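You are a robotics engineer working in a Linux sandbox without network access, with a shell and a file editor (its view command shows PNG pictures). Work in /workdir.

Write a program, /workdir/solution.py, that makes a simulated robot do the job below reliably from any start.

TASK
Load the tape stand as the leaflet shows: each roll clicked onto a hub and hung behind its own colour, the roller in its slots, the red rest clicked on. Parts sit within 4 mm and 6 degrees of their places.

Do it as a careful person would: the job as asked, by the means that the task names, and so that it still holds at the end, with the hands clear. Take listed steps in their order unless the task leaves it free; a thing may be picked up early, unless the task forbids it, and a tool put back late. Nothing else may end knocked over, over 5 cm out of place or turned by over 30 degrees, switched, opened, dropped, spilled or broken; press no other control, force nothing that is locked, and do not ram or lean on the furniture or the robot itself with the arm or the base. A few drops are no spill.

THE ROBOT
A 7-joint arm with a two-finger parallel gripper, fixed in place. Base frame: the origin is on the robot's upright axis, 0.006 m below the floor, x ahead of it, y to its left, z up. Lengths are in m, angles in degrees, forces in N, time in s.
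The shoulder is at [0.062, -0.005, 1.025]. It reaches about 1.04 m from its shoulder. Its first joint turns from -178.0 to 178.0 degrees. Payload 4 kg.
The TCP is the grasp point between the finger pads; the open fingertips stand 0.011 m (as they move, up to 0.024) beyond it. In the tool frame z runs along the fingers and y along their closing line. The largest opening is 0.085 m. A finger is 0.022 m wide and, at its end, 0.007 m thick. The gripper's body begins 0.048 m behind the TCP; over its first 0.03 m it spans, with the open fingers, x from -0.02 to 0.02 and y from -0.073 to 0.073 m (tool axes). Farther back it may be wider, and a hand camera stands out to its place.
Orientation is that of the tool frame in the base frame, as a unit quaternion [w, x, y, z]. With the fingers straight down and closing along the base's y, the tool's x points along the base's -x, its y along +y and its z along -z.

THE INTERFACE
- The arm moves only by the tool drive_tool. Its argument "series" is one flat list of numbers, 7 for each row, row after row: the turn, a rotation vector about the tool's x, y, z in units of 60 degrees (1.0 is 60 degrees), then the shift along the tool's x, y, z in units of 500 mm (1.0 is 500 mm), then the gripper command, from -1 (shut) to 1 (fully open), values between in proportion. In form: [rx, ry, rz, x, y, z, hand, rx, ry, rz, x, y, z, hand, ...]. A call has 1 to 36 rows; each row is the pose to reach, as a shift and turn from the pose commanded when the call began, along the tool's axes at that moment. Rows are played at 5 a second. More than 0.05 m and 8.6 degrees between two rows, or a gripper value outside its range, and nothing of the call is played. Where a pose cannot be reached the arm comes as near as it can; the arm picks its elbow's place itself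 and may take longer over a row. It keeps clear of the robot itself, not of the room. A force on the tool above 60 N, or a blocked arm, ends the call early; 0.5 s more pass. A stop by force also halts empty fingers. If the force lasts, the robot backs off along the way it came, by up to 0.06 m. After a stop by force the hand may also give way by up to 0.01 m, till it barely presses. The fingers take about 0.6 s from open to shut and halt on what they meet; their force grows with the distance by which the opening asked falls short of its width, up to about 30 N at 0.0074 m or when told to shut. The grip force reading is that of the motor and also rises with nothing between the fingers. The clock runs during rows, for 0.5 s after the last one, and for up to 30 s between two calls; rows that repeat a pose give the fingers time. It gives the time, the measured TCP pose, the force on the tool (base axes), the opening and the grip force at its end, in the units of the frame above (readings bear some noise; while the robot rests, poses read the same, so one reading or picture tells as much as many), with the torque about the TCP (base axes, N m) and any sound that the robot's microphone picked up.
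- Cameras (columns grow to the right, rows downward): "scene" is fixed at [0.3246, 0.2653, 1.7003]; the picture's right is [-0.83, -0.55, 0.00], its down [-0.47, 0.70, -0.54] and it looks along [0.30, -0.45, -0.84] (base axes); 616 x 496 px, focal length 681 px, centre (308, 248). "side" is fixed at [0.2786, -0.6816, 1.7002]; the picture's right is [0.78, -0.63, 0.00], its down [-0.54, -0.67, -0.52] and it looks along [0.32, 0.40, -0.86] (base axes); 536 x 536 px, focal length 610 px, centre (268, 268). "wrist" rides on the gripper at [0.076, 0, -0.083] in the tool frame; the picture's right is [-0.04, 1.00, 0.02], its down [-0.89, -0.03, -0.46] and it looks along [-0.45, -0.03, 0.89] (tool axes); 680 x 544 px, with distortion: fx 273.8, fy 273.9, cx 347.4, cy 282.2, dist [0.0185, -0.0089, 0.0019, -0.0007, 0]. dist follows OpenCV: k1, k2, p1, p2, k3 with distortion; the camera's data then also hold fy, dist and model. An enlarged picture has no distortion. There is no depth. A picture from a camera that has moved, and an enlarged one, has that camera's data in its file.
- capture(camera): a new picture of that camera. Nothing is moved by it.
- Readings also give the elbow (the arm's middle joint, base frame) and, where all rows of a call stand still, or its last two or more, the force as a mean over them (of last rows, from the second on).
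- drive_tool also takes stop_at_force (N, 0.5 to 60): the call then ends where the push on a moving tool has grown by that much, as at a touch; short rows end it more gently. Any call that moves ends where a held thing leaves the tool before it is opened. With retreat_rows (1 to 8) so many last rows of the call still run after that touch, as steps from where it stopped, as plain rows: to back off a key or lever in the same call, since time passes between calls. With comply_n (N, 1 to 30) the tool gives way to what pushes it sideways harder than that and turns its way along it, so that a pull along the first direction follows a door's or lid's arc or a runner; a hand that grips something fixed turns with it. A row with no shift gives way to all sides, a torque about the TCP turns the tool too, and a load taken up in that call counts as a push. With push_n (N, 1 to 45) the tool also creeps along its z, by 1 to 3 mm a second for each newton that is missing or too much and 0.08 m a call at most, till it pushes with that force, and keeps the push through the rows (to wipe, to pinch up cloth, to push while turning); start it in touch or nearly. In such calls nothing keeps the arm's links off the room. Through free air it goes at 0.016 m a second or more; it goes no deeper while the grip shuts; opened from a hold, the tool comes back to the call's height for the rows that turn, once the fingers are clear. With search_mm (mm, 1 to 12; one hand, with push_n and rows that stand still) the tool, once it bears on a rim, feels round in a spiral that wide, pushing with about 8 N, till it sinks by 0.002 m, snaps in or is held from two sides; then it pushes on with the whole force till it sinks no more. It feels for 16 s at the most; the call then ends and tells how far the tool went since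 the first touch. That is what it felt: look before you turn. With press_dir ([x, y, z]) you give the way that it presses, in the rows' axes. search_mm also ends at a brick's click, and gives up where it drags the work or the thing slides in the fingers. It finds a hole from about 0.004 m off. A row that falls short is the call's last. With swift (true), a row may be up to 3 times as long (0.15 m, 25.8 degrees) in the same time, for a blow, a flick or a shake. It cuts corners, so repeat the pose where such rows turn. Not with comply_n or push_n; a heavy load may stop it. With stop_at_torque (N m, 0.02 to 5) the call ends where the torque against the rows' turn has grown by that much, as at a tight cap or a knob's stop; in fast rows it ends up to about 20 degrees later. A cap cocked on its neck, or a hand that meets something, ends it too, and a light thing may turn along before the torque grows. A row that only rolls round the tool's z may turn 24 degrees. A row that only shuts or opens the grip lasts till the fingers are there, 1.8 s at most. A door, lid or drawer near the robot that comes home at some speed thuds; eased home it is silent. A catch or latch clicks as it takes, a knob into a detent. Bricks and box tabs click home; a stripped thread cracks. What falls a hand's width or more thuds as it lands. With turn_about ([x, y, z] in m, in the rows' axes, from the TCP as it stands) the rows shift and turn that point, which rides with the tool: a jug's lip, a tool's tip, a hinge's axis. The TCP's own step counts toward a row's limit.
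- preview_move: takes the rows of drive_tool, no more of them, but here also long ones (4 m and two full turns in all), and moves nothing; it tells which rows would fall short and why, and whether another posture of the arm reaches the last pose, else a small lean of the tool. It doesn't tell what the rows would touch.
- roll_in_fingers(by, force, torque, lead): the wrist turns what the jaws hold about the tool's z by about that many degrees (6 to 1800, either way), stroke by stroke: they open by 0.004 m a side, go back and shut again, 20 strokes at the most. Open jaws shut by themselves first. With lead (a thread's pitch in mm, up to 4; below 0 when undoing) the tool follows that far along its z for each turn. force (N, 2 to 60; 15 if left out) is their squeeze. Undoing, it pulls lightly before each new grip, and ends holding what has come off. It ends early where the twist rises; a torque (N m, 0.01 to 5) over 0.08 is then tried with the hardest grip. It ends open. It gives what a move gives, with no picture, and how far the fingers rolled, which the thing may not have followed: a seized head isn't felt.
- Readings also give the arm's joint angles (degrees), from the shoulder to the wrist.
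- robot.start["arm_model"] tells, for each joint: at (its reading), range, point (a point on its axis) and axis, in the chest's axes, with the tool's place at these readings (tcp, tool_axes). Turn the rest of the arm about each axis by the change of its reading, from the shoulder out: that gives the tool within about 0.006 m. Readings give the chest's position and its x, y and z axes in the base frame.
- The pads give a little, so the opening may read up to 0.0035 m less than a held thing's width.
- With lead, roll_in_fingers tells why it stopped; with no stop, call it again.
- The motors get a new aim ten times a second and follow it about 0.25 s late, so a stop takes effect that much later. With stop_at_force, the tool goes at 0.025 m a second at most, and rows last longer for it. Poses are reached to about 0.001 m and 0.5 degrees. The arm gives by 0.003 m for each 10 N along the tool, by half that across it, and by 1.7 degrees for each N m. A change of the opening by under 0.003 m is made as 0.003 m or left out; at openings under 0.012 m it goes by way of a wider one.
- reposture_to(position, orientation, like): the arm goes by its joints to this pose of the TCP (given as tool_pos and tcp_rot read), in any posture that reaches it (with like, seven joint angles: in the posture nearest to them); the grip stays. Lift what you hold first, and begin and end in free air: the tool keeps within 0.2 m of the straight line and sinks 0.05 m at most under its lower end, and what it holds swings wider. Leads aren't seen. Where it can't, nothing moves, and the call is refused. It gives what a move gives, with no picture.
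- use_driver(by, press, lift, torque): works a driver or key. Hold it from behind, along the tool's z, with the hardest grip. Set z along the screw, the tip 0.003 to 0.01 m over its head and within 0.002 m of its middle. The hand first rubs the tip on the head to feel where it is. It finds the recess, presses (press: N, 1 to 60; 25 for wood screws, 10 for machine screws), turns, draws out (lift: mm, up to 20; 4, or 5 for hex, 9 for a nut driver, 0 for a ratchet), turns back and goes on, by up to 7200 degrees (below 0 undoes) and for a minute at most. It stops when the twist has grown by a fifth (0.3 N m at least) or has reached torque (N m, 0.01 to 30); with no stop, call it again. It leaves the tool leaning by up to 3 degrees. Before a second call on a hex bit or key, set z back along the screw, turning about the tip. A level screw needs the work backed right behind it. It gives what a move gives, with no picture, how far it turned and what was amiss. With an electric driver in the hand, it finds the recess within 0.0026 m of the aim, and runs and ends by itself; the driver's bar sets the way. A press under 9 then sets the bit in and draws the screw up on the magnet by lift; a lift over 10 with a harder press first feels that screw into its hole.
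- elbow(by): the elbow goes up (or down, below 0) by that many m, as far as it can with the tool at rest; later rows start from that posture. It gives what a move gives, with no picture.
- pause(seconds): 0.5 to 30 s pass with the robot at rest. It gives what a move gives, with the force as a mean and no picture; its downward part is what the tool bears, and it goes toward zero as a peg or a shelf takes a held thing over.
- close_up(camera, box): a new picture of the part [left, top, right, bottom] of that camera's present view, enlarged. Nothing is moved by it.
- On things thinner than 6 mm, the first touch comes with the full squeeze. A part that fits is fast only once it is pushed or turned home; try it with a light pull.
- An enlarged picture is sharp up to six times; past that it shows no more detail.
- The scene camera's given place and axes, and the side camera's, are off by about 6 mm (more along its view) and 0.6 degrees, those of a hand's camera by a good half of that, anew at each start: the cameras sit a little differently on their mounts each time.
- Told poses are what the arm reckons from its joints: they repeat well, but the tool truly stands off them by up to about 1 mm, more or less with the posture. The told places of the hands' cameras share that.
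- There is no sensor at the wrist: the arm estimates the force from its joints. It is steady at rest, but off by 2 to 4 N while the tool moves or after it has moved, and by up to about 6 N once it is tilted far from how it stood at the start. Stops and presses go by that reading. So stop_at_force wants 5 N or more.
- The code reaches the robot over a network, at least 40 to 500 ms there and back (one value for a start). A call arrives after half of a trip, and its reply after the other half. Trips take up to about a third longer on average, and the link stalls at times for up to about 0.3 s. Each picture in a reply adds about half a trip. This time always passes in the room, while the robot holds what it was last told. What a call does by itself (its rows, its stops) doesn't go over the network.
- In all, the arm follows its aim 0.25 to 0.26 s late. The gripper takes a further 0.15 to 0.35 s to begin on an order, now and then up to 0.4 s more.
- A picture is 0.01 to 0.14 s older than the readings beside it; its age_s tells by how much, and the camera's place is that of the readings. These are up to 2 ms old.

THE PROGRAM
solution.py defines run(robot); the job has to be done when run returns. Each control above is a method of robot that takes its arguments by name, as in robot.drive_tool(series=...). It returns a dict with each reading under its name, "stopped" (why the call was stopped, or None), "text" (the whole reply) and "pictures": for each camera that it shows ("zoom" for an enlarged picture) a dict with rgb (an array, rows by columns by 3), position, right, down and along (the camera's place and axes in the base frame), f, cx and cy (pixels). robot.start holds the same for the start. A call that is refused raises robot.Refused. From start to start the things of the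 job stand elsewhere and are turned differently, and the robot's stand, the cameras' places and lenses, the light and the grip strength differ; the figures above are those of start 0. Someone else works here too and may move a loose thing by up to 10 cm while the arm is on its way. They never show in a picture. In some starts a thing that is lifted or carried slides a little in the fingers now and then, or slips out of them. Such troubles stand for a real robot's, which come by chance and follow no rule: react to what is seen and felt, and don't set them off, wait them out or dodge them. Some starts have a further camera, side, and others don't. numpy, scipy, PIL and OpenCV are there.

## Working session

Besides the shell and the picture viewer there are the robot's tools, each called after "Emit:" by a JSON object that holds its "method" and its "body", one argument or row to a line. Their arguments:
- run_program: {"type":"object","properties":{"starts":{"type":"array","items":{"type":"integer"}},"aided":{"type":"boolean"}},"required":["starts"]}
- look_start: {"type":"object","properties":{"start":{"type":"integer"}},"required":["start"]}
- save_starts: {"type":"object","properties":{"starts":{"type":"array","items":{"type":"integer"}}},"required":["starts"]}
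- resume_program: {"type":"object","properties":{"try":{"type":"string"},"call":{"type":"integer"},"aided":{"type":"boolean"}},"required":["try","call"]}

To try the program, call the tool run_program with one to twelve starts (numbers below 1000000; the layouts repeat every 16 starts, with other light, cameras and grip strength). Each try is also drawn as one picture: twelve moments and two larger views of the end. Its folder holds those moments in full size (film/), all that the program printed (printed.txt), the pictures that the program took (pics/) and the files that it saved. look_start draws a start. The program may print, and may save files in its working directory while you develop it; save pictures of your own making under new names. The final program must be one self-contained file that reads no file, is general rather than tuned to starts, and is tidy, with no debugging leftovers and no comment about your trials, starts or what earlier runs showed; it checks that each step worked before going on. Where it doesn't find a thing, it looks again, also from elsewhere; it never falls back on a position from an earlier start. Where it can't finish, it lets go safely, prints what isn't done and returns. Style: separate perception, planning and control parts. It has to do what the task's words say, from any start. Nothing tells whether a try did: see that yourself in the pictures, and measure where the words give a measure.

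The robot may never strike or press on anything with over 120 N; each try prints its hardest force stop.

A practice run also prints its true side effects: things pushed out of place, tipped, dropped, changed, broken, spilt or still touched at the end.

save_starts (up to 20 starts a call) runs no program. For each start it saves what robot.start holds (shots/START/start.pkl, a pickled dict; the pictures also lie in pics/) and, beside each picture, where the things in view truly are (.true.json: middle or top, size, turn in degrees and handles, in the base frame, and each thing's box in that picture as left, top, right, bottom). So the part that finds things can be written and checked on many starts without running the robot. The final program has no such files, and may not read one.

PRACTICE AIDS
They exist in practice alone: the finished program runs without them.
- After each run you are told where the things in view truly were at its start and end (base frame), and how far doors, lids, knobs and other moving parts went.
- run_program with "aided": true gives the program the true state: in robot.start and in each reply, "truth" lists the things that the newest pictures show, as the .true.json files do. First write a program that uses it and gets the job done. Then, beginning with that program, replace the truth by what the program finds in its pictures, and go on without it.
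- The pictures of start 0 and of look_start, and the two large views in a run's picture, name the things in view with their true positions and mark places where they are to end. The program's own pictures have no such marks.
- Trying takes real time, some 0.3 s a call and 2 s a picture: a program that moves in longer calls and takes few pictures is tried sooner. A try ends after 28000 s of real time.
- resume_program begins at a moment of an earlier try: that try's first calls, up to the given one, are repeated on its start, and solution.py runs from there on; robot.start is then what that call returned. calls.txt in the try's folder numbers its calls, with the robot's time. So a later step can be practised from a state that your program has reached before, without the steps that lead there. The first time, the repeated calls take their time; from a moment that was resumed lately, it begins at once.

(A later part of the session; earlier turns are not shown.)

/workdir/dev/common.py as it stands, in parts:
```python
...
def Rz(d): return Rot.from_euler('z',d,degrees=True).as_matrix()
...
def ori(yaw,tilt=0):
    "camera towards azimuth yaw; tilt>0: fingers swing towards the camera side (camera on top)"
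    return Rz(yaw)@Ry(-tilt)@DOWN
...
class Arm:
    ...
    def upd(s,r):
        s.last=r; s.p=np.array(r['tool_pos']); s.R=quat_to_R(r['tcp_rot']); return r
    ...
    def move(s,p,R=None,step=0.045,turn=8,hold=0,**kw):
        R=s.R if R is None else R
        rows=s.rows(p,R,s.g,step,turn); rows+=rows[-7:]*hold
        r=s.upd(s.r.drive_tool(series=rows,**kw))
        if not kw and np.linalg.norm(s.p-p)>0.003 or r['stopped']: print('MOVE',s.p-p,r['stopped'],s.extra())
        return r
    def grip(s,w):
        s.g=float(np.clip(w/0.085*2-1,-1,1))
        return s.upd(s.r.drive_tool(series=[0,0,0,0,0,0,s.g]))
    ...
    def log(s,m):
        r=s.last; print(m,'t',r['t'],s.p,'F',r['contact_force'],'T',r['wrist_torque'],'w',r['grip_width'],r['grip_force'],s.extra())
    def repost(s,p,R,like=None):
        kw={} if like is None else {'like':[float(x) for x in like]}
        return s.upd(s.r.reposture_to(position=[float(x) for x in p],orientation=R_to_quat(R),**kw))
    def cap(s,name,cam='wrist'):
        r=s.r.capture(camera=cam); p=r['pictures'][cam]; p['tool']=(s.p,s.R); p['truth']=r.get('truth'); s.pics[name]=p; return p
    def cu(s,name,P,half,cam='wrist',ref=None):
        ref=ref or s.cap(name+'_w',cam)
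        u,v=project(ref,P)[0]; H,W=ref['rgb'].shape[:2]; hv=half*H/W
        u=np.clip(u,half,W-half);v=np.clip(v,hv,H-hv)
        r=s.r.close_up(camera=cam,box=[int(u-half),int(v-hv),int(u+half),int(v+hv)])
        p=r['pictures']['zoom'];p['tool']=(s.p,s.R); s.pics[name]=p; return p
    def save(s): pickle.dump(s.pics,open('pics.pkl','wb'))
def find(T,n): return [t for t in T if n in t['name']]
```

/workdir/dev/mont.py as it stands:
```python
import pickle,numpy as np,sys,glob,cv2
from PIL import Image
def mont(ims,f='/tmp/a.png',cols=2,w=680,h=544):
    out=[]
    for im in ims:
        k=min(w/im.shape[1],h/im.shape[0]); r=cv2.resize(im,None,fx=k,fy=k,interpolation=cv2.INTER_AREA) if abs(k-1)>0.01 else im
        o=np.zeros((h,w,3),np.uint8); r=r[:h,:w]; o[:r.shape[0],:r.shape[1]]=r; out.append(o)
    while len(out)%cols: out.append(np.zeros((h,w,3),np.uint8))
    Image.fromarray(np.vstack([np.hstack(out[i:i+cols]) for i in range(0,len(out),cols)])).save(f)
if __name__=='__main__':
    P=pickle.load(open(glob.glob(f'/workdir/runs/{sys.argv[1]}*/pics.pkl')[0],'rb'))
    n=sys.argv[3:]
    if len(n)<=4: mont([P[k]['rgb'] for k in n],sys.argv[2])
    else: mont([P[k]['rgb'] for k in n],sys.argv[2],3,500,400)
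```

```bash
cd /workdir; head -14 runs/005_start1/printed.txt | cut -c1-500; python3 dev/mont.py 005 /tmp/a.png hand_side hand_side55 hand_front55 hand_front18; python3 dev/mont.py 005 /tmp/b.png leaf leaf2 s0 s1 s2 s3 s4 h0 h4
```

```text
t: 9.6
tool_pos: [0.5464, -0.337, 1.082]
tcp_rot: [0.001, 0.997, -0.08, -0.002]
contact_force: [-1.9, -3.9, 1.6]
wrist_torque: [0.6, -0.34, 0.05]
grip_width: 0.0853
grip_force: 0.0
joint angles: [-30.0, 42.2, 14.5, 38.2, -9.6, 100.5, 29.9]
elbow: [0.3028, -0.147, 1.336]
chest position: [-0.0001, 0.0002, 1.0249]
chest axes: [[1.0, 0.0, 0.0], [0.0, 1.0, 0.0], [0.0, 0.0, 1.0]]
{'stopped': None, 'text': 'would fall short: row 2, 3, 4, 5, 6, 7, 8, 9, 10, 11, 12, 13, 14 (row 2: joint 6 at its end (1 is at the shoulder); short by 0.031 m and 0.0 degrees; no clear posture reaches the last pose from here)', 'would fall short': 'row 2, 3, 4, 5, 6, 7, 8, 9, 10, 11, 12, 13, 14 (row 2: joint 6 at its end (1 is at the shoulder); short by 0.031 m and 0.0 degrees; no clear posture reaches the last pose from here)', 'truth': [{'name': 'tape hub', 'centre': [0.532, -0.144, 0.874], '
{'stopped': None, 'text': 'every row is in reach', 'every row is in reach': '', 'truth': [{'name': 'tape hub', 'centre': [0.532, -0.144, 0.874], 'size': [0.036, 0.036, 0.047], 'yaw': -99.0, 'tilt': 0, 'foot_top_z': [0.851, 0.898]}, {'name': 'tape hub', 'centre': [0.546, -0.06, 0.874], 'size': [0.036, 0.036, 0.047], 'yaw': -99.0, 'tilt': 0, 'foot_top_z': [0.851, 0.898]}, {'name': 'tape hub', 'centre': [0.559, 0.023, 0.874], 'size': [0.036, 0.036, 0.047], 'yaw': -99.0, 'tilt': 0, 'foot_top_z': [0.
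{'stopped': None, 'text': 'taken', 'taken': ''}
```

View /tmp/a.png

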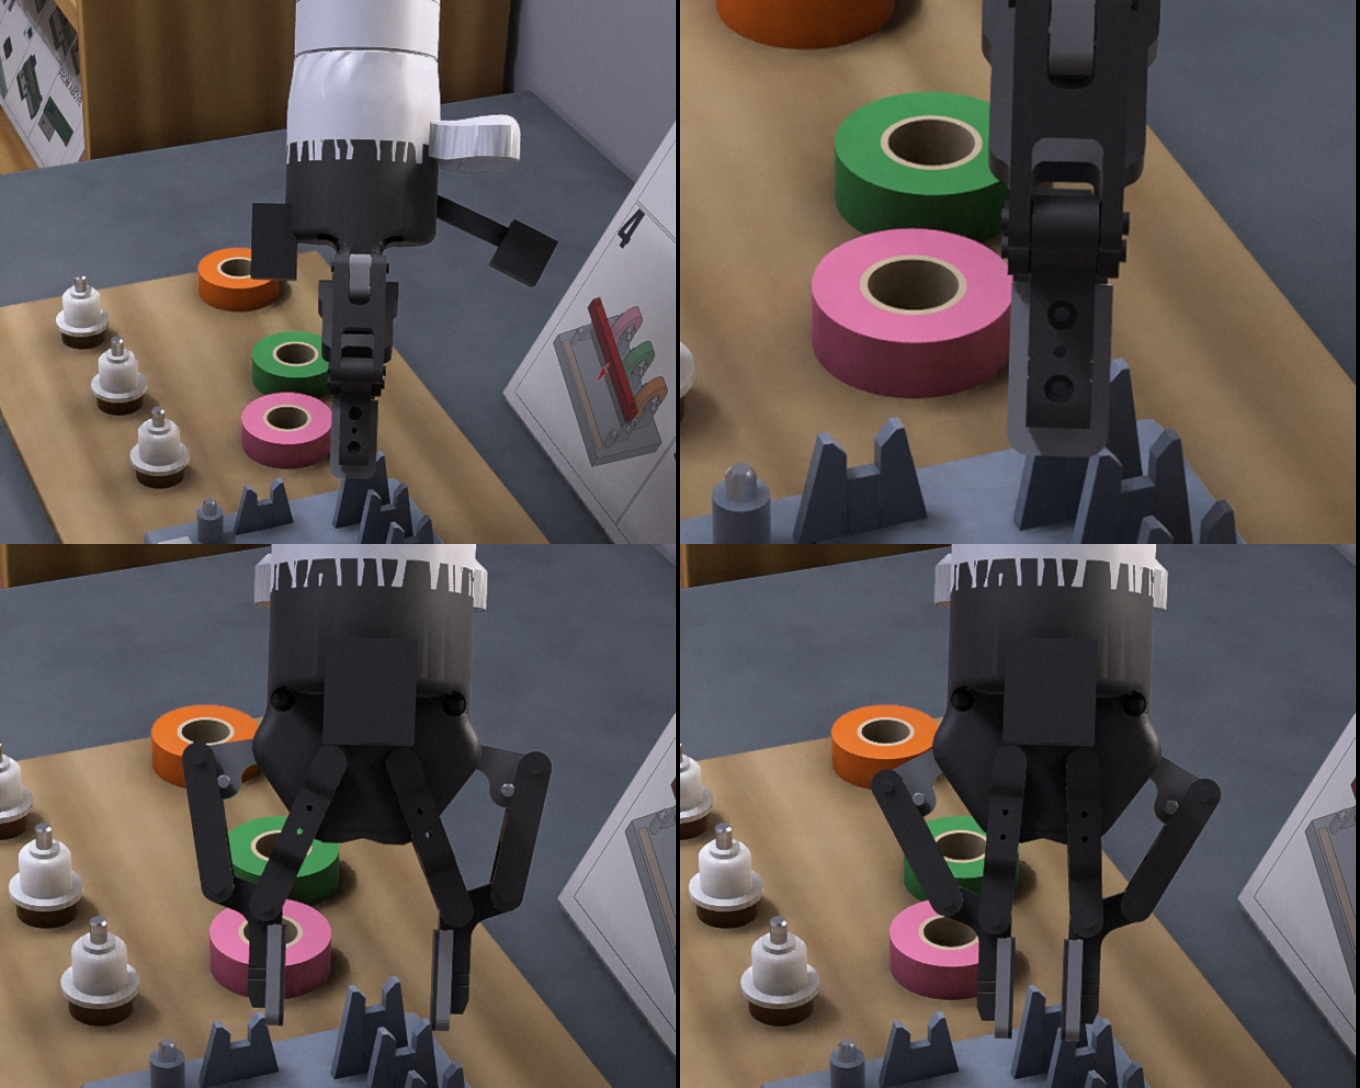

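View /tmp/b.png

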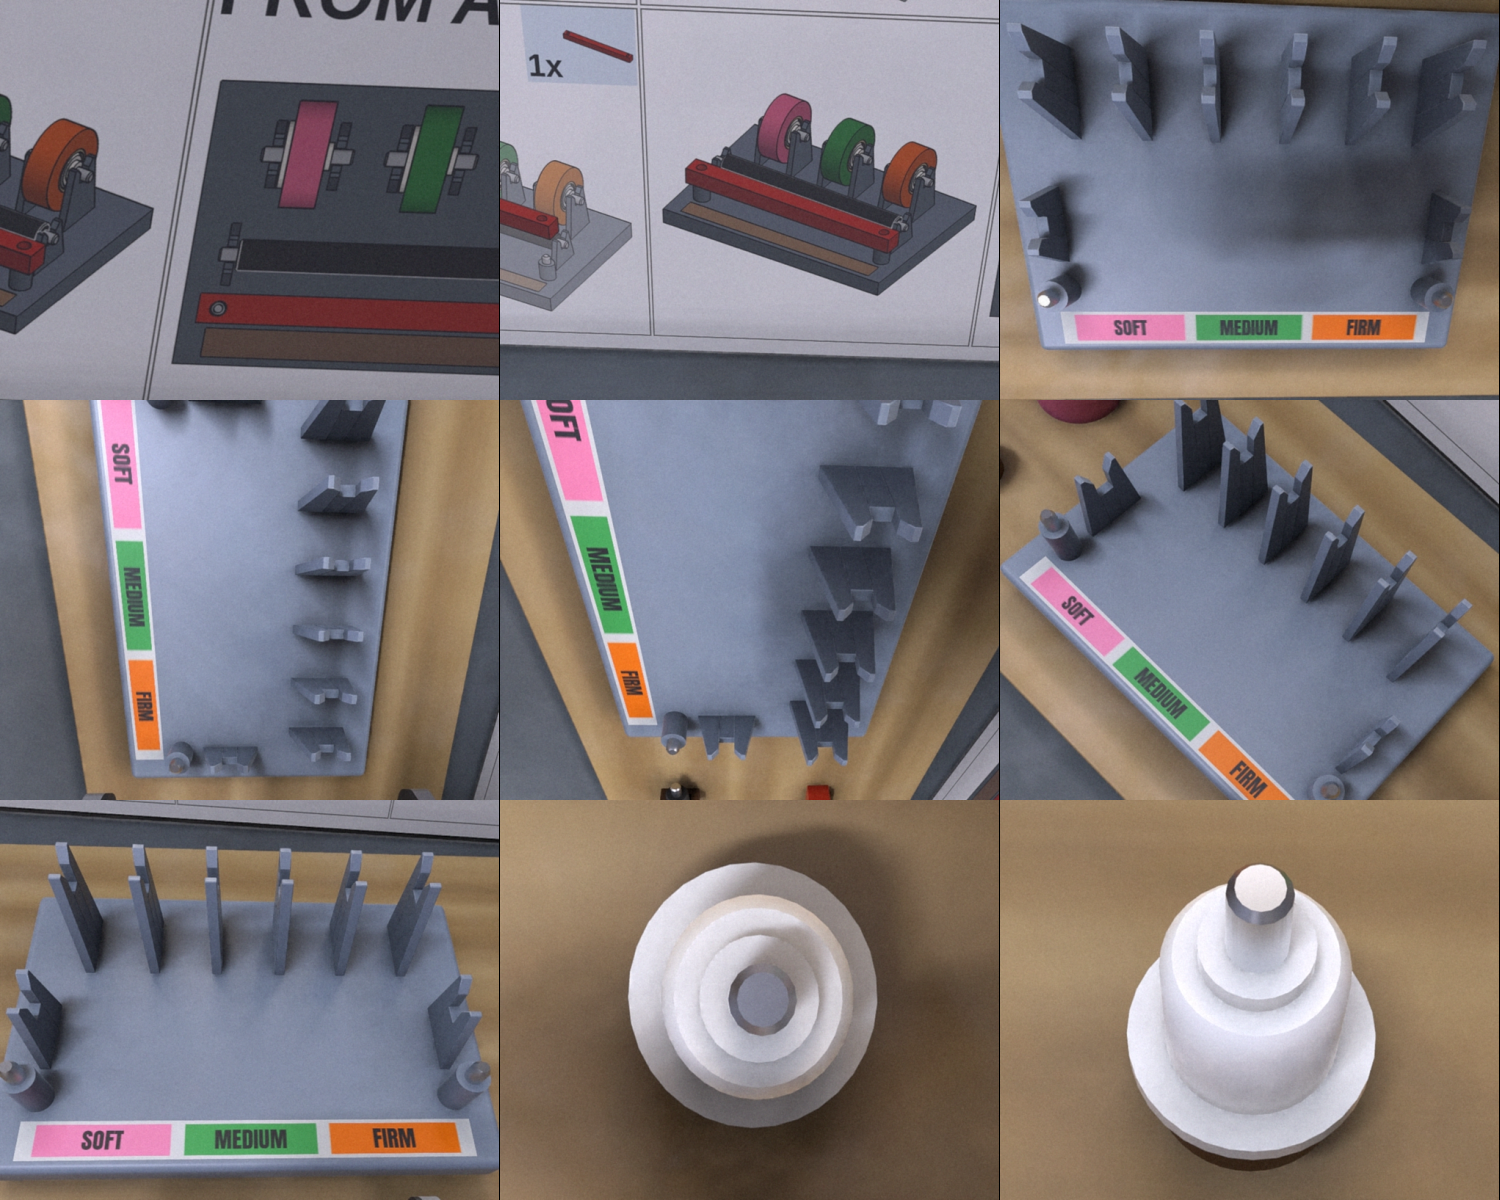

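```bash
cd /workdir/dev; cat > t1.py <<'EOF'
from common import *
P=pickle.load(open('../runs/005_start1/pics.pkl','rb'))
def ray(p,u,v):
    d=p['right']*(u-p['cx'])/p['f']+p['down']*(v-p['cy'])/p['f']+p['along']; return p['position'],d/np.linalg.norm(d)
def tri(rs):
    A=sum(np.eye(3)-np.outer(d,d) for o,d in rs); b=sum((np.eye(3)-np.outer(d,d))@o for o,d in rs); return np.linalg.solve(A,b)
pts={'rear':((1206,33),(211,849)),'front':((1208,100),(212,879)),'fbase':((1217,141),(217,973)),'lpin':((1044,300),(10,1068)),'rpin':((1444,299),(483,1066)),'pTL':((1075,315),(36,1125)),'pBR':((1186,340),(170,1156)),'rr':((1028,203),(23,972)),'rf':((1033,256),(11,1007)),'rb':((1066,262),(45,1064))}
for k,(a,b) in pts.items():
    X=tri([ray(P['s0'],(a[0]-1000)*1.36,a[1]*1.36),ray(P['s4'],b[0]*1.36,(b[1]-800)*1.36)])
    print(k,np.round(Rz(9)@(X-[0.546,-0.337,0.85])*1000/0.99,1))
import cv2
from mont import mont
Q=pickle.load(open('../runs/003_start1/e1.pkl','rb'))
mont([Q['stand4']['rgb'][150:330,290:515][::-1,::-1].copy(),Q['stand4']['rgb'][240:420,130:355][::-1,::-1].copy(),P['leaf']['rgb'][110:310,320:570],P['h5']['rgb']])
print(P['s0'].keys(),P['s0_w'].keys())
EOF
python3 t1.py
```

```text
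rear [53.5 16.6 65.3]
front [33.2 16.1 66.6]
fbase [26.1 16.  21.2]
lpin [-44.4  95.4  45. ]
rpin [-44.5 -94.5  45.7]
pTL [-58.4  93.5  20.8]
pBR [-73.1  35.5  19.8]
rr [-2.4 93.7 50.7]
rf [-23.4  92.9  54.9]
rb [-30.   92.6  24.3]
dict_keys(['position', 'right', 'down', 'along', 'f', 'cx', 'cy', 'age_s', 'rgb', 'tool']) dict_keys(['position', 'right', 'down', 'along', 'f', 'cx', 'cy', 'fy', 'dist', 'model', 'age_s', 'rgb', 'tool', 'truth'])
```

View /tmp/a.png

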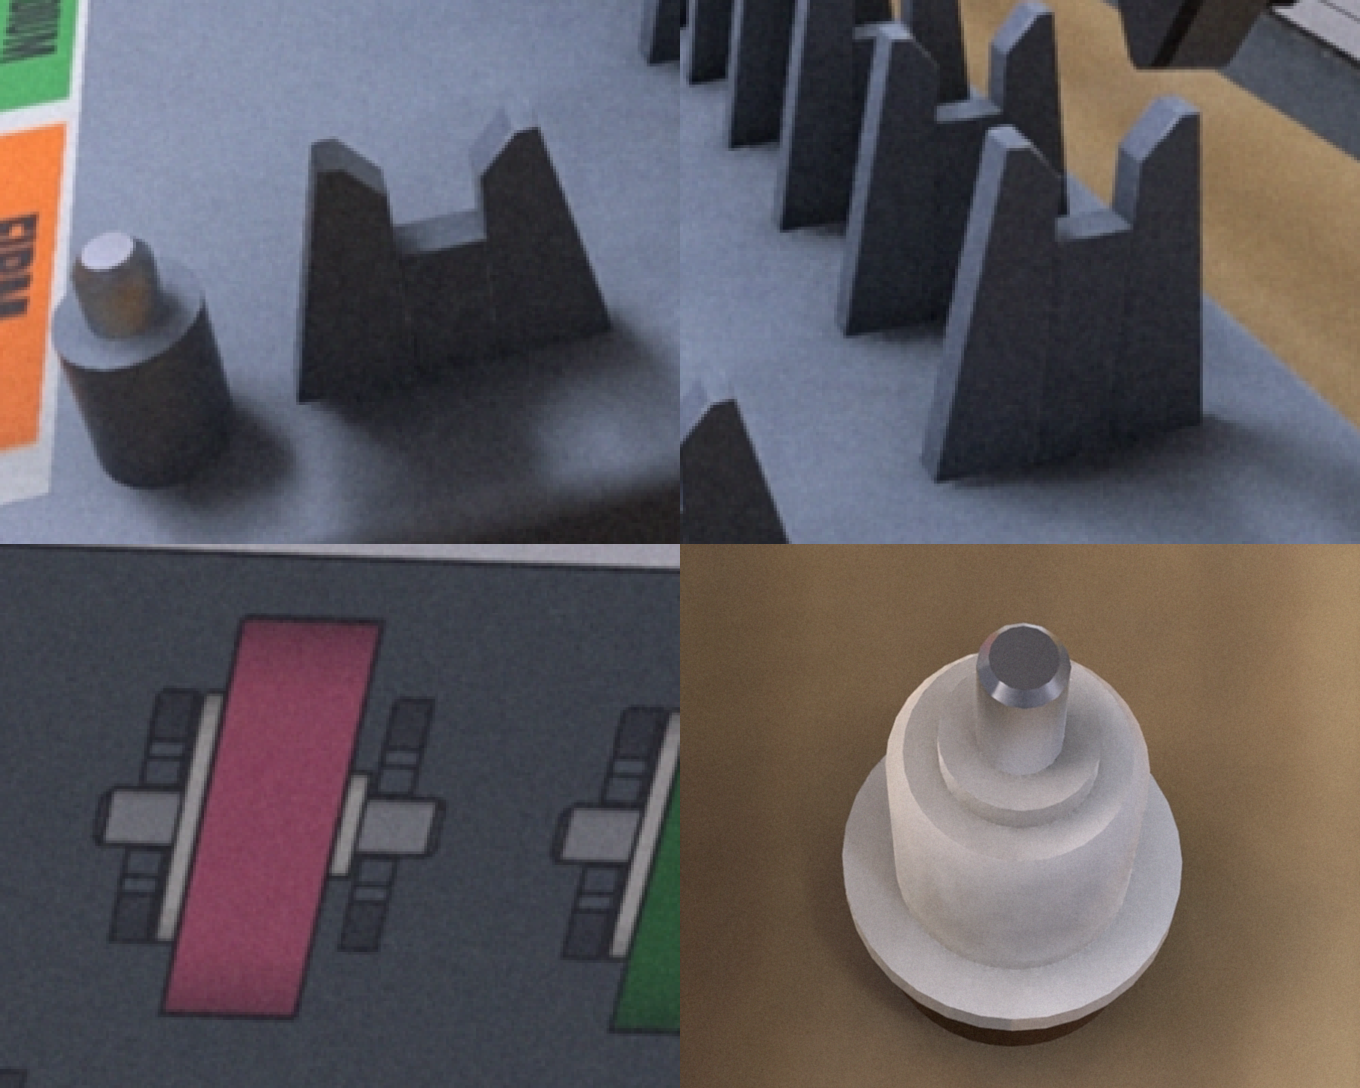

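```bash
mkdir -p /workdir/src; cd /workdir/src; cat > a_geometry.py <<'EOF'
"""Load the tape stand: rolls clicked onto hubs and hung, the roller slotted, the rest clicked on.

The file has five parts: geometry, the shapes of the kit and the hand, perception,
planning and control. The job itself is at the end.
"""
import itertools
from collections import namedtuple
from functools import lru_cache

import cv2
import numpy as np
from scipy.spatial import ConvexHull
from scipy.spatial.transform import Rotation

# ======================================================================================
# Geometry
# ======================================================================================

X, Y, Z = np.eye(3)
MM = 0.001


def unit(v):
    v = np.asarray(v, float)
    return v / np.maximum(np.linalg.norm(v, axis=-1, keepdims=True), 1e-12)


def length(v):
    return float(np.linalg.norm(v))


def spin(rotvec):
    """Rotation matrix of a rotation vector in radians."""
    return cv2.Rodrigues(np.array(rotvec, float))[0]


def turn(axis, degrees):
    return spin(unit(axis) * np.radians(degrees))


def turn_of(R):
    """Rotation vector of a matrix, in degrees."""
    return Rotation.from_matrix(R).as_rotvec(degrees=True)


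def angle(a, b):
    return float(np.degrees(np.arctan2(length(np.cross(a, b)), np.dot(a, b))))


def swing(a, b):
    """The smallest rotation that takes direction a to direction b."""
    axis = np.cross(a, b)
    if length(axis) < 1e-9:
        axis = np.cross(a, X if abs(unit(a)[0]) < 0.9 else Y)
    return turn(axis, angle(a, b))


def heading(v):
    return float(np.degrees(np.arctan2(v[1], v[0])))


def level(v):
    return np.array([v[0], v[1], 0.0])


class Pose:
    """A frame: its axes (the columns of R) and its origin p."""

    def __init__(self, R=np.eye(3), p=(0, 0, 0)):
        self.R, self.p = np.array(R, float), np.array(p, float)

    x = property(lambda self: self.R[:, 0])
    y = property(lambda self: self.R[:, 1])
    z = property(lambda self: self.R[:, 2])

    def __matmul__(self, other):
        return Pose(self.R @ other.R, self.out(other.p))

    def inverse(self):
        return Pose(self.R.T, -self.R.T @ self.p)

    def out(self, points):
        """Points of this frame, in the outer frame."""
        return np.asarray(points) @ self.R.T + self.p

    def into(self, points):
        """Points of the outer frame, in this frame."""
        return (np.asarray(points) - self.p) @ self.R

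    def shifted(self, by):
        return Pose(self.R, self.p + by)

    def turned(self, R, about=None):
        about = self.p if about is None else about
        return Pose(R @ self.R, about + R @ (self.p - about))
EOF
cat > b_shape.py <<'EOF'


# ======================================================================================
# Shapes. The kit is drawn in mm at its nominal size; its real size is measured.
# ======================================================================================

class Shape:
    """A rigid thing: edges to match against pictures, and convex solids that fill it."""

    def __init__(self, spacing=2.1):
        self.spacing = spacing
        self.points, self.tangents = np.zeros((0, 3)), np.zeros((0, 3))
        self.cylinders, self.solids, self.planes = [], [], []

    def add_edges(self, points, tangents):
        self.points = np.vstack([self.points, points])
        self.tangents = np.vstack([self.tangents, tangents])

    def along(self, a, b):
        a, b = np.asarray(a, float), np.asarray(b, float)
        n = max(1, int(length(b - a) / self.spacing))
        return a + np.outer((np.arange(n) + 0.5) / n, b - a), np.tile(unit(b - a), (n, 1))

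    def line(self, a, b):
        self.add_edges(*self.along(a, b))

    def loop(self, corners):
        for a, b in zip(corners, np.roll(corners, -1, axis=0)):
            self.line(a, b)

    @staticmethod
    def spokes(n):
        t = np.arange(n) * 2 * np.pi / n
        return np.stack([np.cos(t), np.sin(t), 0 * t], 1)

    def ring(self, centre, radius):
        spokes = self.spokes(max(10, int(2 * np.pi * radius / self.spacing)))
        self.add_edges(centre + radius * spokes, np.cross(Z, spokes))

    def solid(self, corners):
        corners = np.array(corners, float)
        self.solids.append(corners)
        self.planes.append(np.unique(ConvexHull(corners).equations.round(5), axis=0))

    def box(self, xs, ys, zs):
        self.solid(list(itertools.product(xs, ys, zs)))

    def drum(self, radius, z0, z1, at=(0, 0)):
        self.solid(np.vstack([radius * self.spokes(20) + (*at, z) for z in (z0, z1)]))

    def cylinder(self, radius, z0, z1, at=(0, 0)):
        for z in (z0, z1):
            self.ring((*at, z), radius)
        self.cylinders.append((np.array([*at, z0]), np.array([*at, z1]), radius))
        self.drum(radius, z0, z1, at)

    def include(self, other, offset):
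        self.add_edges(other.points + offset, other.tangents)
        self.cylinders += [(a + offset, b + offset, r) for a, b, r in other.cylinders]
        for corners in other.solids:
            self.solid(corners + offset)

    def corners(self):
        return np.vstack(self.solids)

    def edges_from(self, eye):
        """Points and tangents of the sharp edges and of the cylinders' outlines."""
        parts = [(self.points, self.tangents)]
        for a, b, radius in self.cylinders:
            toward = level(eye - a)
            if length(toward) > 1.5 * radius:
                c = radius / length(toward)
                for s in (np.sqrt(1 - c * c), -np.sqrt(1 - c * c)):
                    side = radius * (c * unit(toward) + s * np.cross(Z, unit(toward)))
                    parts.append(self.along(a + side, b + side))
        return np.vstack([p for p, _ in parts]), np.vstack([t for _, t in parts])

    def hides(self, points, eye, grow=-0.12):
        """Which of the points have one of the solids between themselves and the eye."""
        hidden = np.zeros(len(points), bool)
        for planes in self.planes:
            here = points @ planes[:, :3].T + planes[:, 3] - grow
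            there = planes[:, :3] @ eye + planes[:, 3] - grow
            crossing = here / (here - there + 1e-12)
            enter = np.where(here > there, crossing, 0).max(1)
            leave = np.where(here <= there, crossing, 1).min(1)
            hidden |= np.maximum(enter, 0) < np.minimum(leave, 1)
        return hidden

    def distance(self, points):
        """About how far each point lies outside the shape."""
        return np.min([(points @ p[:, :3].T + p[:, 3]).max(1) for p in self.planes], axis=0)
EOF
cd ../dev; cat > dimfit.py <<'EOF'
import pickle,glob
exec(open('/workdir/src/a_geometry.py').read()); exec(open('/workdir/src/b_shape.py').read())
from mont import mont
np.set_printoptions(precision=3,suppress=True,linewidth=160)
class V:
    def __init__(s,p):
        s.pic=p; s.rgb=p['rgb']; u,_,vt=np.linalg.svd(np.stack([p['right'],p['down'],p['along']],1)); s.told=Pose(u@vt,p['position'])
        lab=cv2.cvtColor(s.rgb.astype(np.float32)/255,cv2.COLOR_RGB2Lab); s.lab=cv2.GaussianBlur(lab,(0,0),0.8)
    def cam(s,m): return s.told@Pose(spin(m[:3]*0.001),m[3:6]*MM)
    def proj(s,P,m,f=0):
        c=s.cam(m).into(P); return c[:,:2]/c[:,2:]*s.pic['f']*(1+f*0.001)+[s.pic['cx']-.5,s.pic['cy']-.5]
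def search(v,uv,n,rng):
    k=np.arange(-rng-1,rng+1.01,0.5); t=n[:,::-1]*[1,-1]
    prof=0
    for o in (-1.5,0,1.5):
        g=(uv+o*t)[:,None]+k[None,:,None]*n[:,None]
        prof=prof+cv2.remap(v.lab,g[...,0].astype(np.float32),g[...,1].astype(np.float32),cv2.INTER_CUBIC,borderMode=cv2.BORDER_REPLICATE)/3
    G=np.linalg.norm(prof[:,2:]-prof[:,:-2],axis=2); k=k[1:-1]
    pk=(G[:,1:-1]>=G[:,2:])&(G[:,1:-1]>G[:,:-2])
    sc=np.where(pk,G[:,1:-1]*np.exp(-0.5*(k[1:-1]/(0.7*rng))**2),0); i=sc.argmax(1)+1; r=np.arange(len(uv))
    a,b,c=G[r,i-1],G[r,i],G[r,i+1]
    off=k[i]+0.25*(a-c)/np.minimum(a-2*b+c,-1e-6)
    ok=(sc.max(1)>0)&(b>1.0)
    return np.where(ok,off,0),np.where(ok,np.minimum(b/4,1),0)
def fit(views,P,build,free,ranges,prior={}):
    "build(P)-> list of (shape,pose,k); P dict"
    def mount(P,i): return np.array([P[f'm{j}']+P.get(f'v{i}_{j}',0) for j in range(6)])
    for rng in ranges:
        objs=build(P); M=[]
        for i,v in enumerate(views):
            m=mount(P,i); eye=v.cam(m).p
            for j,(sh,po,k) in enumerate(objs):
                if hasattr(v,'only') and j not in v.only: continue
                e=po.into(eye)/k; p,t=sh.edges_from(e); W=po.out(p*k)
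                uv=v.proj(W,m,P['f']); d=v.proj(po.out((p+.1*t)*k),m,P['f'])-uv
                ok=(uv>6).all(1)&(uv<np.array(v.rgb.shape[1::-1])-6).all(1)&(v.cam(m).into(W)[:,2]>0.02)
                for s2,p2,k2 in objs: ok&=~s2.hides(p2.into(W)/k2,p2.into(eye)/k2)
                if ok.sum()<5: continue
                n=unit(d[ok][:,::-1]*[1,-1]); off,w=search(v,uv[ok],n,rng)
                M.append((i,j,e,ok,uv[ok]+n*off[:,None],n,w))
        def res(P):
            objs=build(P); out=[]
            for i,j,e,ok,q,n,w in M:
                sh,po,k=objs[j]; out.append(((views[i].proj(po.out(sh.edges_from(e)[0][ok]*k),mount(P,i),P['f'])-q)*n).sum(1))
            return np.concatenate(out)
        w0=np.concatenate([m[-1] for m in M]); r=res(P)
        J=np.stack([(res({**P,f:P[f]+1e-4})-r)/1e-4 for f in free],1); dx=np.zeros(len(free))
        pw=np.array([prior.get(f,0) for f in free]); x0=np.array([P[f] for f in free])
        for _ in range(6):
            w=w0/(1+((r+J@dx)/(0.2*rng))**2)
            H=J.T@(J*w[:,None])+np.eye(len(free))*0.5+np.diag(pw)
            dx=-np.linalg.solve(H,J.T@(w*r)+pw*x0)
        for f,d in zip(free,dx): P[f]+=d
        print(rng,'n',len(r),'med',np.median(abs(r+J@dx)[w0>0]).round(3),end=' | ')
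    print({f:round(float(P[f]),2) for f in free if f[0]!='v'})
    ims=[v.rgb.copy() for v in views]; objs=build(P)
    for i,j,e,ok,q,n,w in M:
        sh,po,k=objs[j]; uv=views[i].proj(po.out(sh.edges_from(e)[0][ok]*k),mount(P,i),P['f'])
        for a,b,ww in zip(uv,q,w): cv2.circle(ims[i],tuple((a*16).astype(int)),14,(0,255,0) if ww>0 and length(a-b)<1 else (255,0,0),-1,cv2.LINE_AA,4)
    return ims
def fork(sh,x,y,th,z0,foot,top,mouth,slot,zs,zc,zt):
    half=[(slot,zs),(slot,zc),(mouth,zt),(top,zt),(foot,z0)]
    prof=half+[(-a,b) for a,b in half[::-1]]
    for yy in (y-th/2,y+th/2): sh.loop([(x+a,yy,b) for a,b in prof])
    for a,b in prof: sh.line((x+a,y-th/2,b),(x+a,y+th/2,b))
    for s in (1,-1): sh.solid([(x+s*a,yy,b) for a,b in half[1:]+[(slot,z0)] for yy in (y-th/2,y+th/2)])
    sh.box((x-slot-1,x+slot+1),(y-th/2,y+th/2),(z0,zs))
SD=dict(H=18.,lx0=-73.1,lx1=-58.4,lw=29.,lp=64.5,wx0=-75.,wx1=-57.,wy=99.,fx=43.,fp=64.5,fy=16.2,th=4.,ff=17.,ft=11.5,fm=8.5,fs=5.,fzs=50.,fzc=59.,fzt=65.,
  gx=-13.,gy=93.,gf=17.,gt=11.5,gm=8.5,gs=5.,gzs=37.,gzc=46.,gzt=52.,px=-44.5,py=95.,pr=7.5,pz=35.,qr=3.8,qz=42.,qt=45.,qtr=2.4)
@lru_cache(4)
def stand_shape(vals):
    class d: pass
    for k,v in zip(SD,vals): setattr(d,k,v)
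    sh=Shape(2.13); H=d.H
    sh.box((-80,80),(-115,115),(0,H))
    for c in (-1,0,1):
        sh.loop([(d.lx0,c*d.lp-d.lw,H),(d.lx1,c*d.lp-d.lw,H),(d.lx1,c*d.lp+d.lw,H),(d.lx0,c*d.lp+d.lw,H)])
        for s in (1,-1): fork(sh,d.fx,c*d.fp+s*d.fy,d.th,H,d.ff,d.ft,d.fm,d.fs,d.fzs,d.fzc,d.fzt)
    sh.loop([(d.wx0,-d.wy,H),(d.wx1,-d.wy,H),(d.wx1,d.wy,H),(d.wx0,d.wy,H)])
    for s in (1,-1):
        fork(sh,d.gx,s*d.gy,d.th,H,d.gf,d.gt,d.gm,d.gs,d.gzs,d.gzc,d.gzt)
        sh.cylinder(d.pr,H,d.pz,(d.px,s*d.py)); sh.cylinder(d.qr,d.pz,d.qz,(d.px,s*d.py)); sh.ring((d.px,s*d.py,d.qt),d.qtr)
    return sh
def bstand(P): return [(stand_shape(tuple(P[k] for k in SD)),Pose(turn(Z,P['yaw']),np.array([P['x'],P['y'],P['z']])*MM),P['s']*1e-5)]
if __name__=='__main__':
    D=pickle.load(open('../runs/005_start1/pics.pkl','rb'))
    views=[V(D[f's{i}']) for i in range(7)]
    P=dict(SD,x=546,y=-337,z=850,yaw=-9,s=99,f=0,**{f'm{j}':0. for j in range(6)})
    pose=['x','y','z','yaw']+[f'm{j}' for j in range(6)]
    fit(views,P,bstand,pose,[16,12,8,6])
    dims=[k for k in SD if k not in('fx','fzt')]
    fit(views,P,bstand,pose+dims,[6,5,4,3])
    vv=[f'v{i}_{j}' for i in range(7) for j in range(6)]; P.update({k:0. for k in vv})
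    ims=fit(views,P,bstand,pose+dims+vv,[4,3,2,2],{k:20 for k in vv})
    print(np.array([P[k] for k in vv]).reshape(-1,6))
    pickle.dump(P,open('P1.pkl','wb'))
    mont([ims[i] for i in (0,2,3,4)])
EOF
time python3 dimfit.py
```

```text
16 n 9543 med 2.034 | 12 n 9489 med 1.685 | 8 n 9481 med 1.407 | 6 n 9474 med 1.217 | {'x': 546.23, 'y': -337.21, 'z': 851.77, 'yaw': -9.36, 'm0': 1.86, 'm1': -3.01, 'm2': 2.92, 'm3': 0.48, 'm4': -0.17, 'm5': 1.52}
6 n 9476 med 0.478 | 5 n 9590 med 0.437 | 4 n 9618 med 0.391 | 3 n 9617 med 0.372 | {'x': 546.87, 'y': -337.21, 'z': 850.43, 'yaw': -9.04, 'm0': -4.34, 'm1': -1.25, 'm2': -2.72, 'm3': 0.52, 'm4': -0.67, 'm5': -1.02, 'H': 19.96, 'lx0': -74.58, 'lx1': -59.92, 'lw': 29.31, 'lp': 64.77, 'wx0': -76.38, 'wx1': -58.11, 'wy': 101.18, 'fp': 64.81, 'fy': 16.4, 'th': 4.95, 'ff': 17.97, 'ft': 10.95, 'fm': 8.65, 'fs': 4.71, 'fzs': 51.6, 'fzc': 59.72, 'gx': -13.77, 'gy': 94.72, 'gf': 17.95, 'gt': 10.98, 'gm': 8.57, 'gs': 4.72, 'gzs': 37.64, 'gzc': 45.74, 'gzt': 50.94, 'px': -46.07, 'py': 95.96, 'pr': 7.49, 'pz': 37.91, 'qr': 4.0, 'qz': 43.8, 'qt': 46.07, 'qtr': 2.5}
4 n 9617 med 0.183 | 3 n 9596 med 0.17 | 2 n 9601 med 0.168 | 2 n 9596 med 0.167 | {'x': 546.68, 'y': -337.2, 'z': 850.43, 'yaw': -9.25, 'm0': -4.17, 'm1': -1.91, 'm2': 0.28, 'm3': 0.41, 'm4': -0.7, 'm5': -0.58, 'H': 19.82, 'lx0': -74.3, 'lx1': -59.65, 'lw': 29.24, 'lp': 64.64, 'wx0': -76.1, 'wx1': -57.86, 'wy': 101.01, 'fp': 64.61, 'fy': 16.36, 'th': 4.87, 'ff': 17.99, 'ft': 11.02, 'fm': 8.56, 'fs': 4.69, 'fzs': 51.68, 'fzc': 59.89, 'gx': -13.53, 'gy': 94.53, 'gf': 18.01, 'gt': 11.07, 'gm': 8.55, 'gs': 4.68, 'gzs': 37.6, 'gzc': 45.67, 'gzt': 50.79, 'px': -45.79, 'py': 95.87, 'pr': 7.55, 'pz': 37.77, 'qr': 4.03, 'qz': 43.4, 'qt': 45.8, 'qtr': 2.5}
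[[ 0.058 -0.156 -0.135 -0.109 -0.221 -0.14 ]
 [ 0.089  0.09  -0.127 -0.033 -0.002 -0.183]
 [ 0.041 -0.003 -0.037 -0.156 -0.007  0.092]
 [ 0.084 -0.006  0.057  0.011 -0.092 -0.187]
 [-0.036  0.019  0.29   0.108  0.053  0.185]
 [-0.039  0.071  0.112  0.304  0.07   0.253]
 [-0.196 -0.014 -0.159 -0.125  0.198 -0.019]]
real	0m8.017s
user	0m8.790s
sys	0m0.233s
```

View /tmp/a.png

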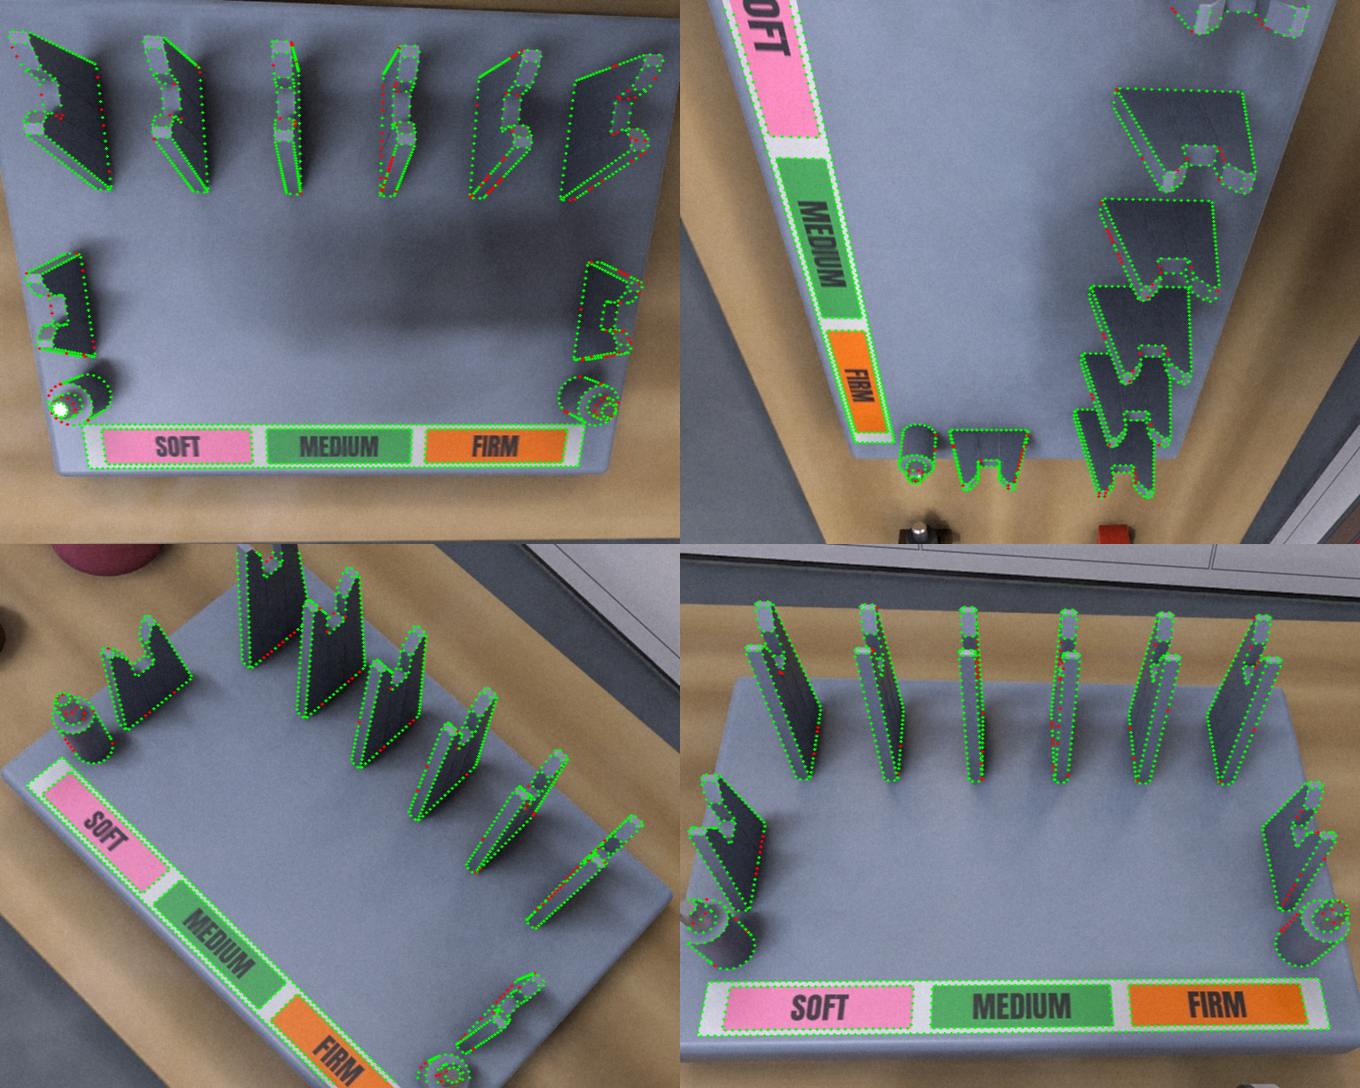

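```bash
cd /workdir/dev; cat > dimfit2.py <<'EOF'
from dimfit import *
P1=pickle.load(open('P1.pkl','rb')); cal={k:P1[k] for k in ['f']+[f'm{j}' for j in range(6)]}
D=pickle.load(open('../runs/005_start1/pics.pkl','rb'))
K=0.000986
HD=dict(f0=11.25,f1=14.25,fr=18.,br=12.,bz=31.,tr=11.,tz=33.25,cr=7.,cz=36.25,pr=4.,pz=46.5,er=3.,ez=47.5,sr=15.)
def bh(P):
    sh=Shape(1.07)
    sh.cylinder(P['fr'],P['f0'],P['f1']); sh.cylinder(P['br'],P['f1'],P['bz']); sh.ring((0,0,P['tz']),P['tr']); sh.drum(P['tr'],20,P['tz'])
    sh.cylinder(P['cr'],P['tz'],P['cz']); sh.cylinder(P['pr'],P['cz'],P['pz']); sh.ring((0,0,P['ez']),P['er']); sh.drum(P['er'],40,P['ez']); sh.ring((0,0,-1),P['sr'])
    return [(sh,Pose(np.eye(3),np.array([P['x'],P['y'],P1['z']+1])*MM),K)]
P=dict(HD,**cal,x=559.5,y=23)
views=[V(D[k]) for k in ('h0','h4','h5')]
vv=[f'v{i}_{j}' for i in range(3) for j in range(3,6)]; P.update({k:0. for k in vv})
fit(views,P,bh,['x','y'],[16,12,8])
ims=fit(views,P,bh,['x','y']+list(HD)+vv,[10,8,6,4,3,3],{k:200 for k in vv})
print(turn(Z,-P1['yaw'])@[P['x']-P1['x'],P['y']-P1['y'],0]/0.986)
Q=pickle.load(open('../runs/003_start1/e1.pkl','rb'))
def br(P):
    sh=Shape(1.07); sh.cylinder(P['R'],0,19); sh.ring((0,0,19),P['r1']); sh.ring((0,0,19),P['r2'])
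    return [(sh,Pose(np.eye(3),np.array([P['x'],P['y'],P1['z']])*MM),K)]
P=dict(cal,x=659.5,y=-90,R=28.5,r1=12.5,r2=14.5)
ims+=fit([V(Q['roll'])],P,br,['x','y','R','r1','r2'],[16,12,8,4,3])
mont(ims,w=500,h=400)
EOF
python3 dimfit2.py
cat > e3.py <<'EOF'
def run(robot):
    a=Arm(robot)
    T=robot.start['truth']
    c=np.array([.54668,-.3372,.8504]); yaw=-9.25; Z=Rz(yaw); k=0.000986
    S=lambda x,y,z: c+Z@np.array([x,y,z])*k
    roll=np.array(find(T,'orange')[0]['centre'])+[.0005,0,0]; hub=np.array([.5597,.0232,c[2]])
    up=np.array([0,0,1.])
    a.repost(roll+0.15*up,ori(yaw),[0,30,0,70,0,80,0])
    a.grip(0.075)
    a.move(roll+0.04*up); 
    a.move(roll+0.014*up,step=0.01); a.log('at roll')
    a.grip(0); a.log('gripped')
    a.move(a.p+0.06*up); a.log('lifted'); a.cu('inhand',a.p-0.005*up,110)
    a.move(hub+0.075*up,ori(yaw),hold=2); a.move(hub+0.075*up,ori(yaw)); a.log('above'); a.cu('above',a.p-0.005*up,110)
    a.move(hub+0.02*up,stop_at_force=6); a.log('touch')
    for i in range(6):
        a.upd(robot.drive_tool(series=[0,0,0,0,0,0.004,-1]*3)); a.log('push')
        if a.last['contact_force'][2]>40: break
    print(find(a.cap('pressed')['truth'],'orange'))
    a.upd(robot.drive_tool(series=[0,0,0,0,0,-0.016,-1]*3)); a.log('relax')
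    a.grip(0.08); a.log('open')
    a.move(a.p+0.08*up)
    R=ori(yaw-90,60); cen=hub+0.0247*up
    a.move(cen-R[:,2]*0.06+0.03*up,R); print(a.last['joint angles'])
    a.cu('pre',cen,80)
    a.move(cen-R[:,2]*0.008,R,step=0.02); a.log('around')
    a.grip(0); a.log('gripped')
    a.move(a.p+0.03*up,step=0.005); a.log('lifted'); a.cu('asm',a.p+a.R[:,2]*0.008,100); print(find(a.pics['asm_w']['truth'],'orange'),find(a.pics['asm_w']['truth'],'hub'))
    a.move(a.p+0.07*up)
    R2=ori(yaw-90,-30); tgt=S(43,-65,56)
    a.move(tgt-R2[:,2]*0.008+0.08*up,R2); print(a.last['joint angles'])
    a.move(tgt-R2[:,2]*0.008+0.04*up,R2); a.move(tgt-R2[:,2]*0.008+0.04*up,R2); a.log('over slot')
    a.cu('hang',a.p+a.R[:,2]*0.008-0.02*up,160);print(find(a.pics['hang_w']['truth'],'orange'),tgt)
    a.move(tgt-R2[:,2]*0.008-0.005*up,R2,stop_at_force=6); a.log('touch'); print(a.p+a.R[:,2]*0.008-tgt)
    a.cu('hang2',a.p+a.R[:,2]*0.008-0.01*up,160); a.cu('hang3',a.p,70,'side')
    a.grip(0.075); a.log('open')
    a.move(a.p-a.R[:,2]*0.06); a.cu('hung',tgt,100)
    print(find(a.pics['hung_w']['truth'],'orange'),tgt)
    a.move(a.p+0.05*up)
    rl=np.array(find(T,'roller')[0]['centre']); rs=np.array(find(T,'rest')[0]['centre'])
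    cam=np.array([0.076,0,-0.083])
    def view(name,target,azim,elev,dist,half=None):
        R=ori(azim,-(90-elev)+8)
        C=target+dist*Rz(azim)@[np.cos(np.radians(elev)),0,np.sin(np.radians(elev))]
        a.move(C-R@cam,R,hold=2)
        a.cu(name,target,half)
        print(name,a.p,a.last['joint angles'])
    view('r0',rl,-20,120,0.2,150)
    view('r1',rl,-80,125,0.2,150)
    view('b0',rs,-30,135,0.22,150)
    view('b1',rs,-70,130,0.22,150)
    a.save()
EOF
cat common.py e3.py > ../solution.py
```

```text
16 n 1337 med 3.952 | 12 n 1337 med 3.367 | 8 n 1338 med 2.898 | {'x': 559.25, 'y': 22.38}
10 n 1338 med 0.515 | 8 n 1381 med 0.378 | 6 n 1383 med 0.332 | 4 n 1380 med 0.302 | 3 n 1377 med 0.289 | 3 n 1375 med 0.288 | {'x': 559.29, 'y': 22.15, 'f0': 10.83, 'f1': 13.93, 'fr': 18.27, 'br': 12.69, 'bz': 31.37, 'tr': 10.95, 'tz': 33.58, 'cr': 7.62, 'cz': 36.6, 'pr': 4.04, 'pz': 46.73, 'er': 3.04, 'ez': 47.74, 'sr': 15.3}
[-45.943 361.762   0.   ]
16 n 261 med 4.667 | 12 n 262 med 0.479 | 8 n 268 med 0.102 | 4 n 268 med 0.099 | 3 n 268 med 0.098 | {'x': 658.48, 'y': -90.55, 'R': 29.06, 'r1': 13.06, 'r2': 15.26}
```

View /tmp/a.png

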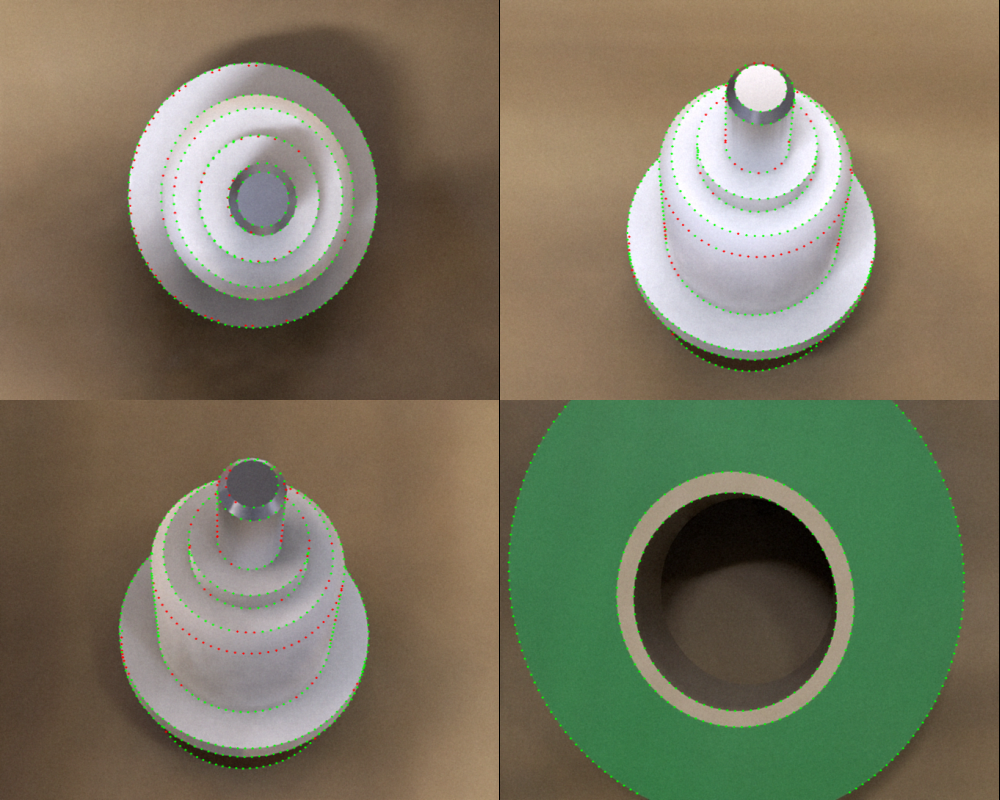

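```bash
cd /workdir/dev; sed -i 's/hub=np.array(\[.5597,.0232/hub=np.array([.5593,.0222/; s/+\[.0005,0,0\]/+[0,-0.0005,0]/' e3.py; cat common.py e3.py > ../solution.py
```

```text
(no output)
```

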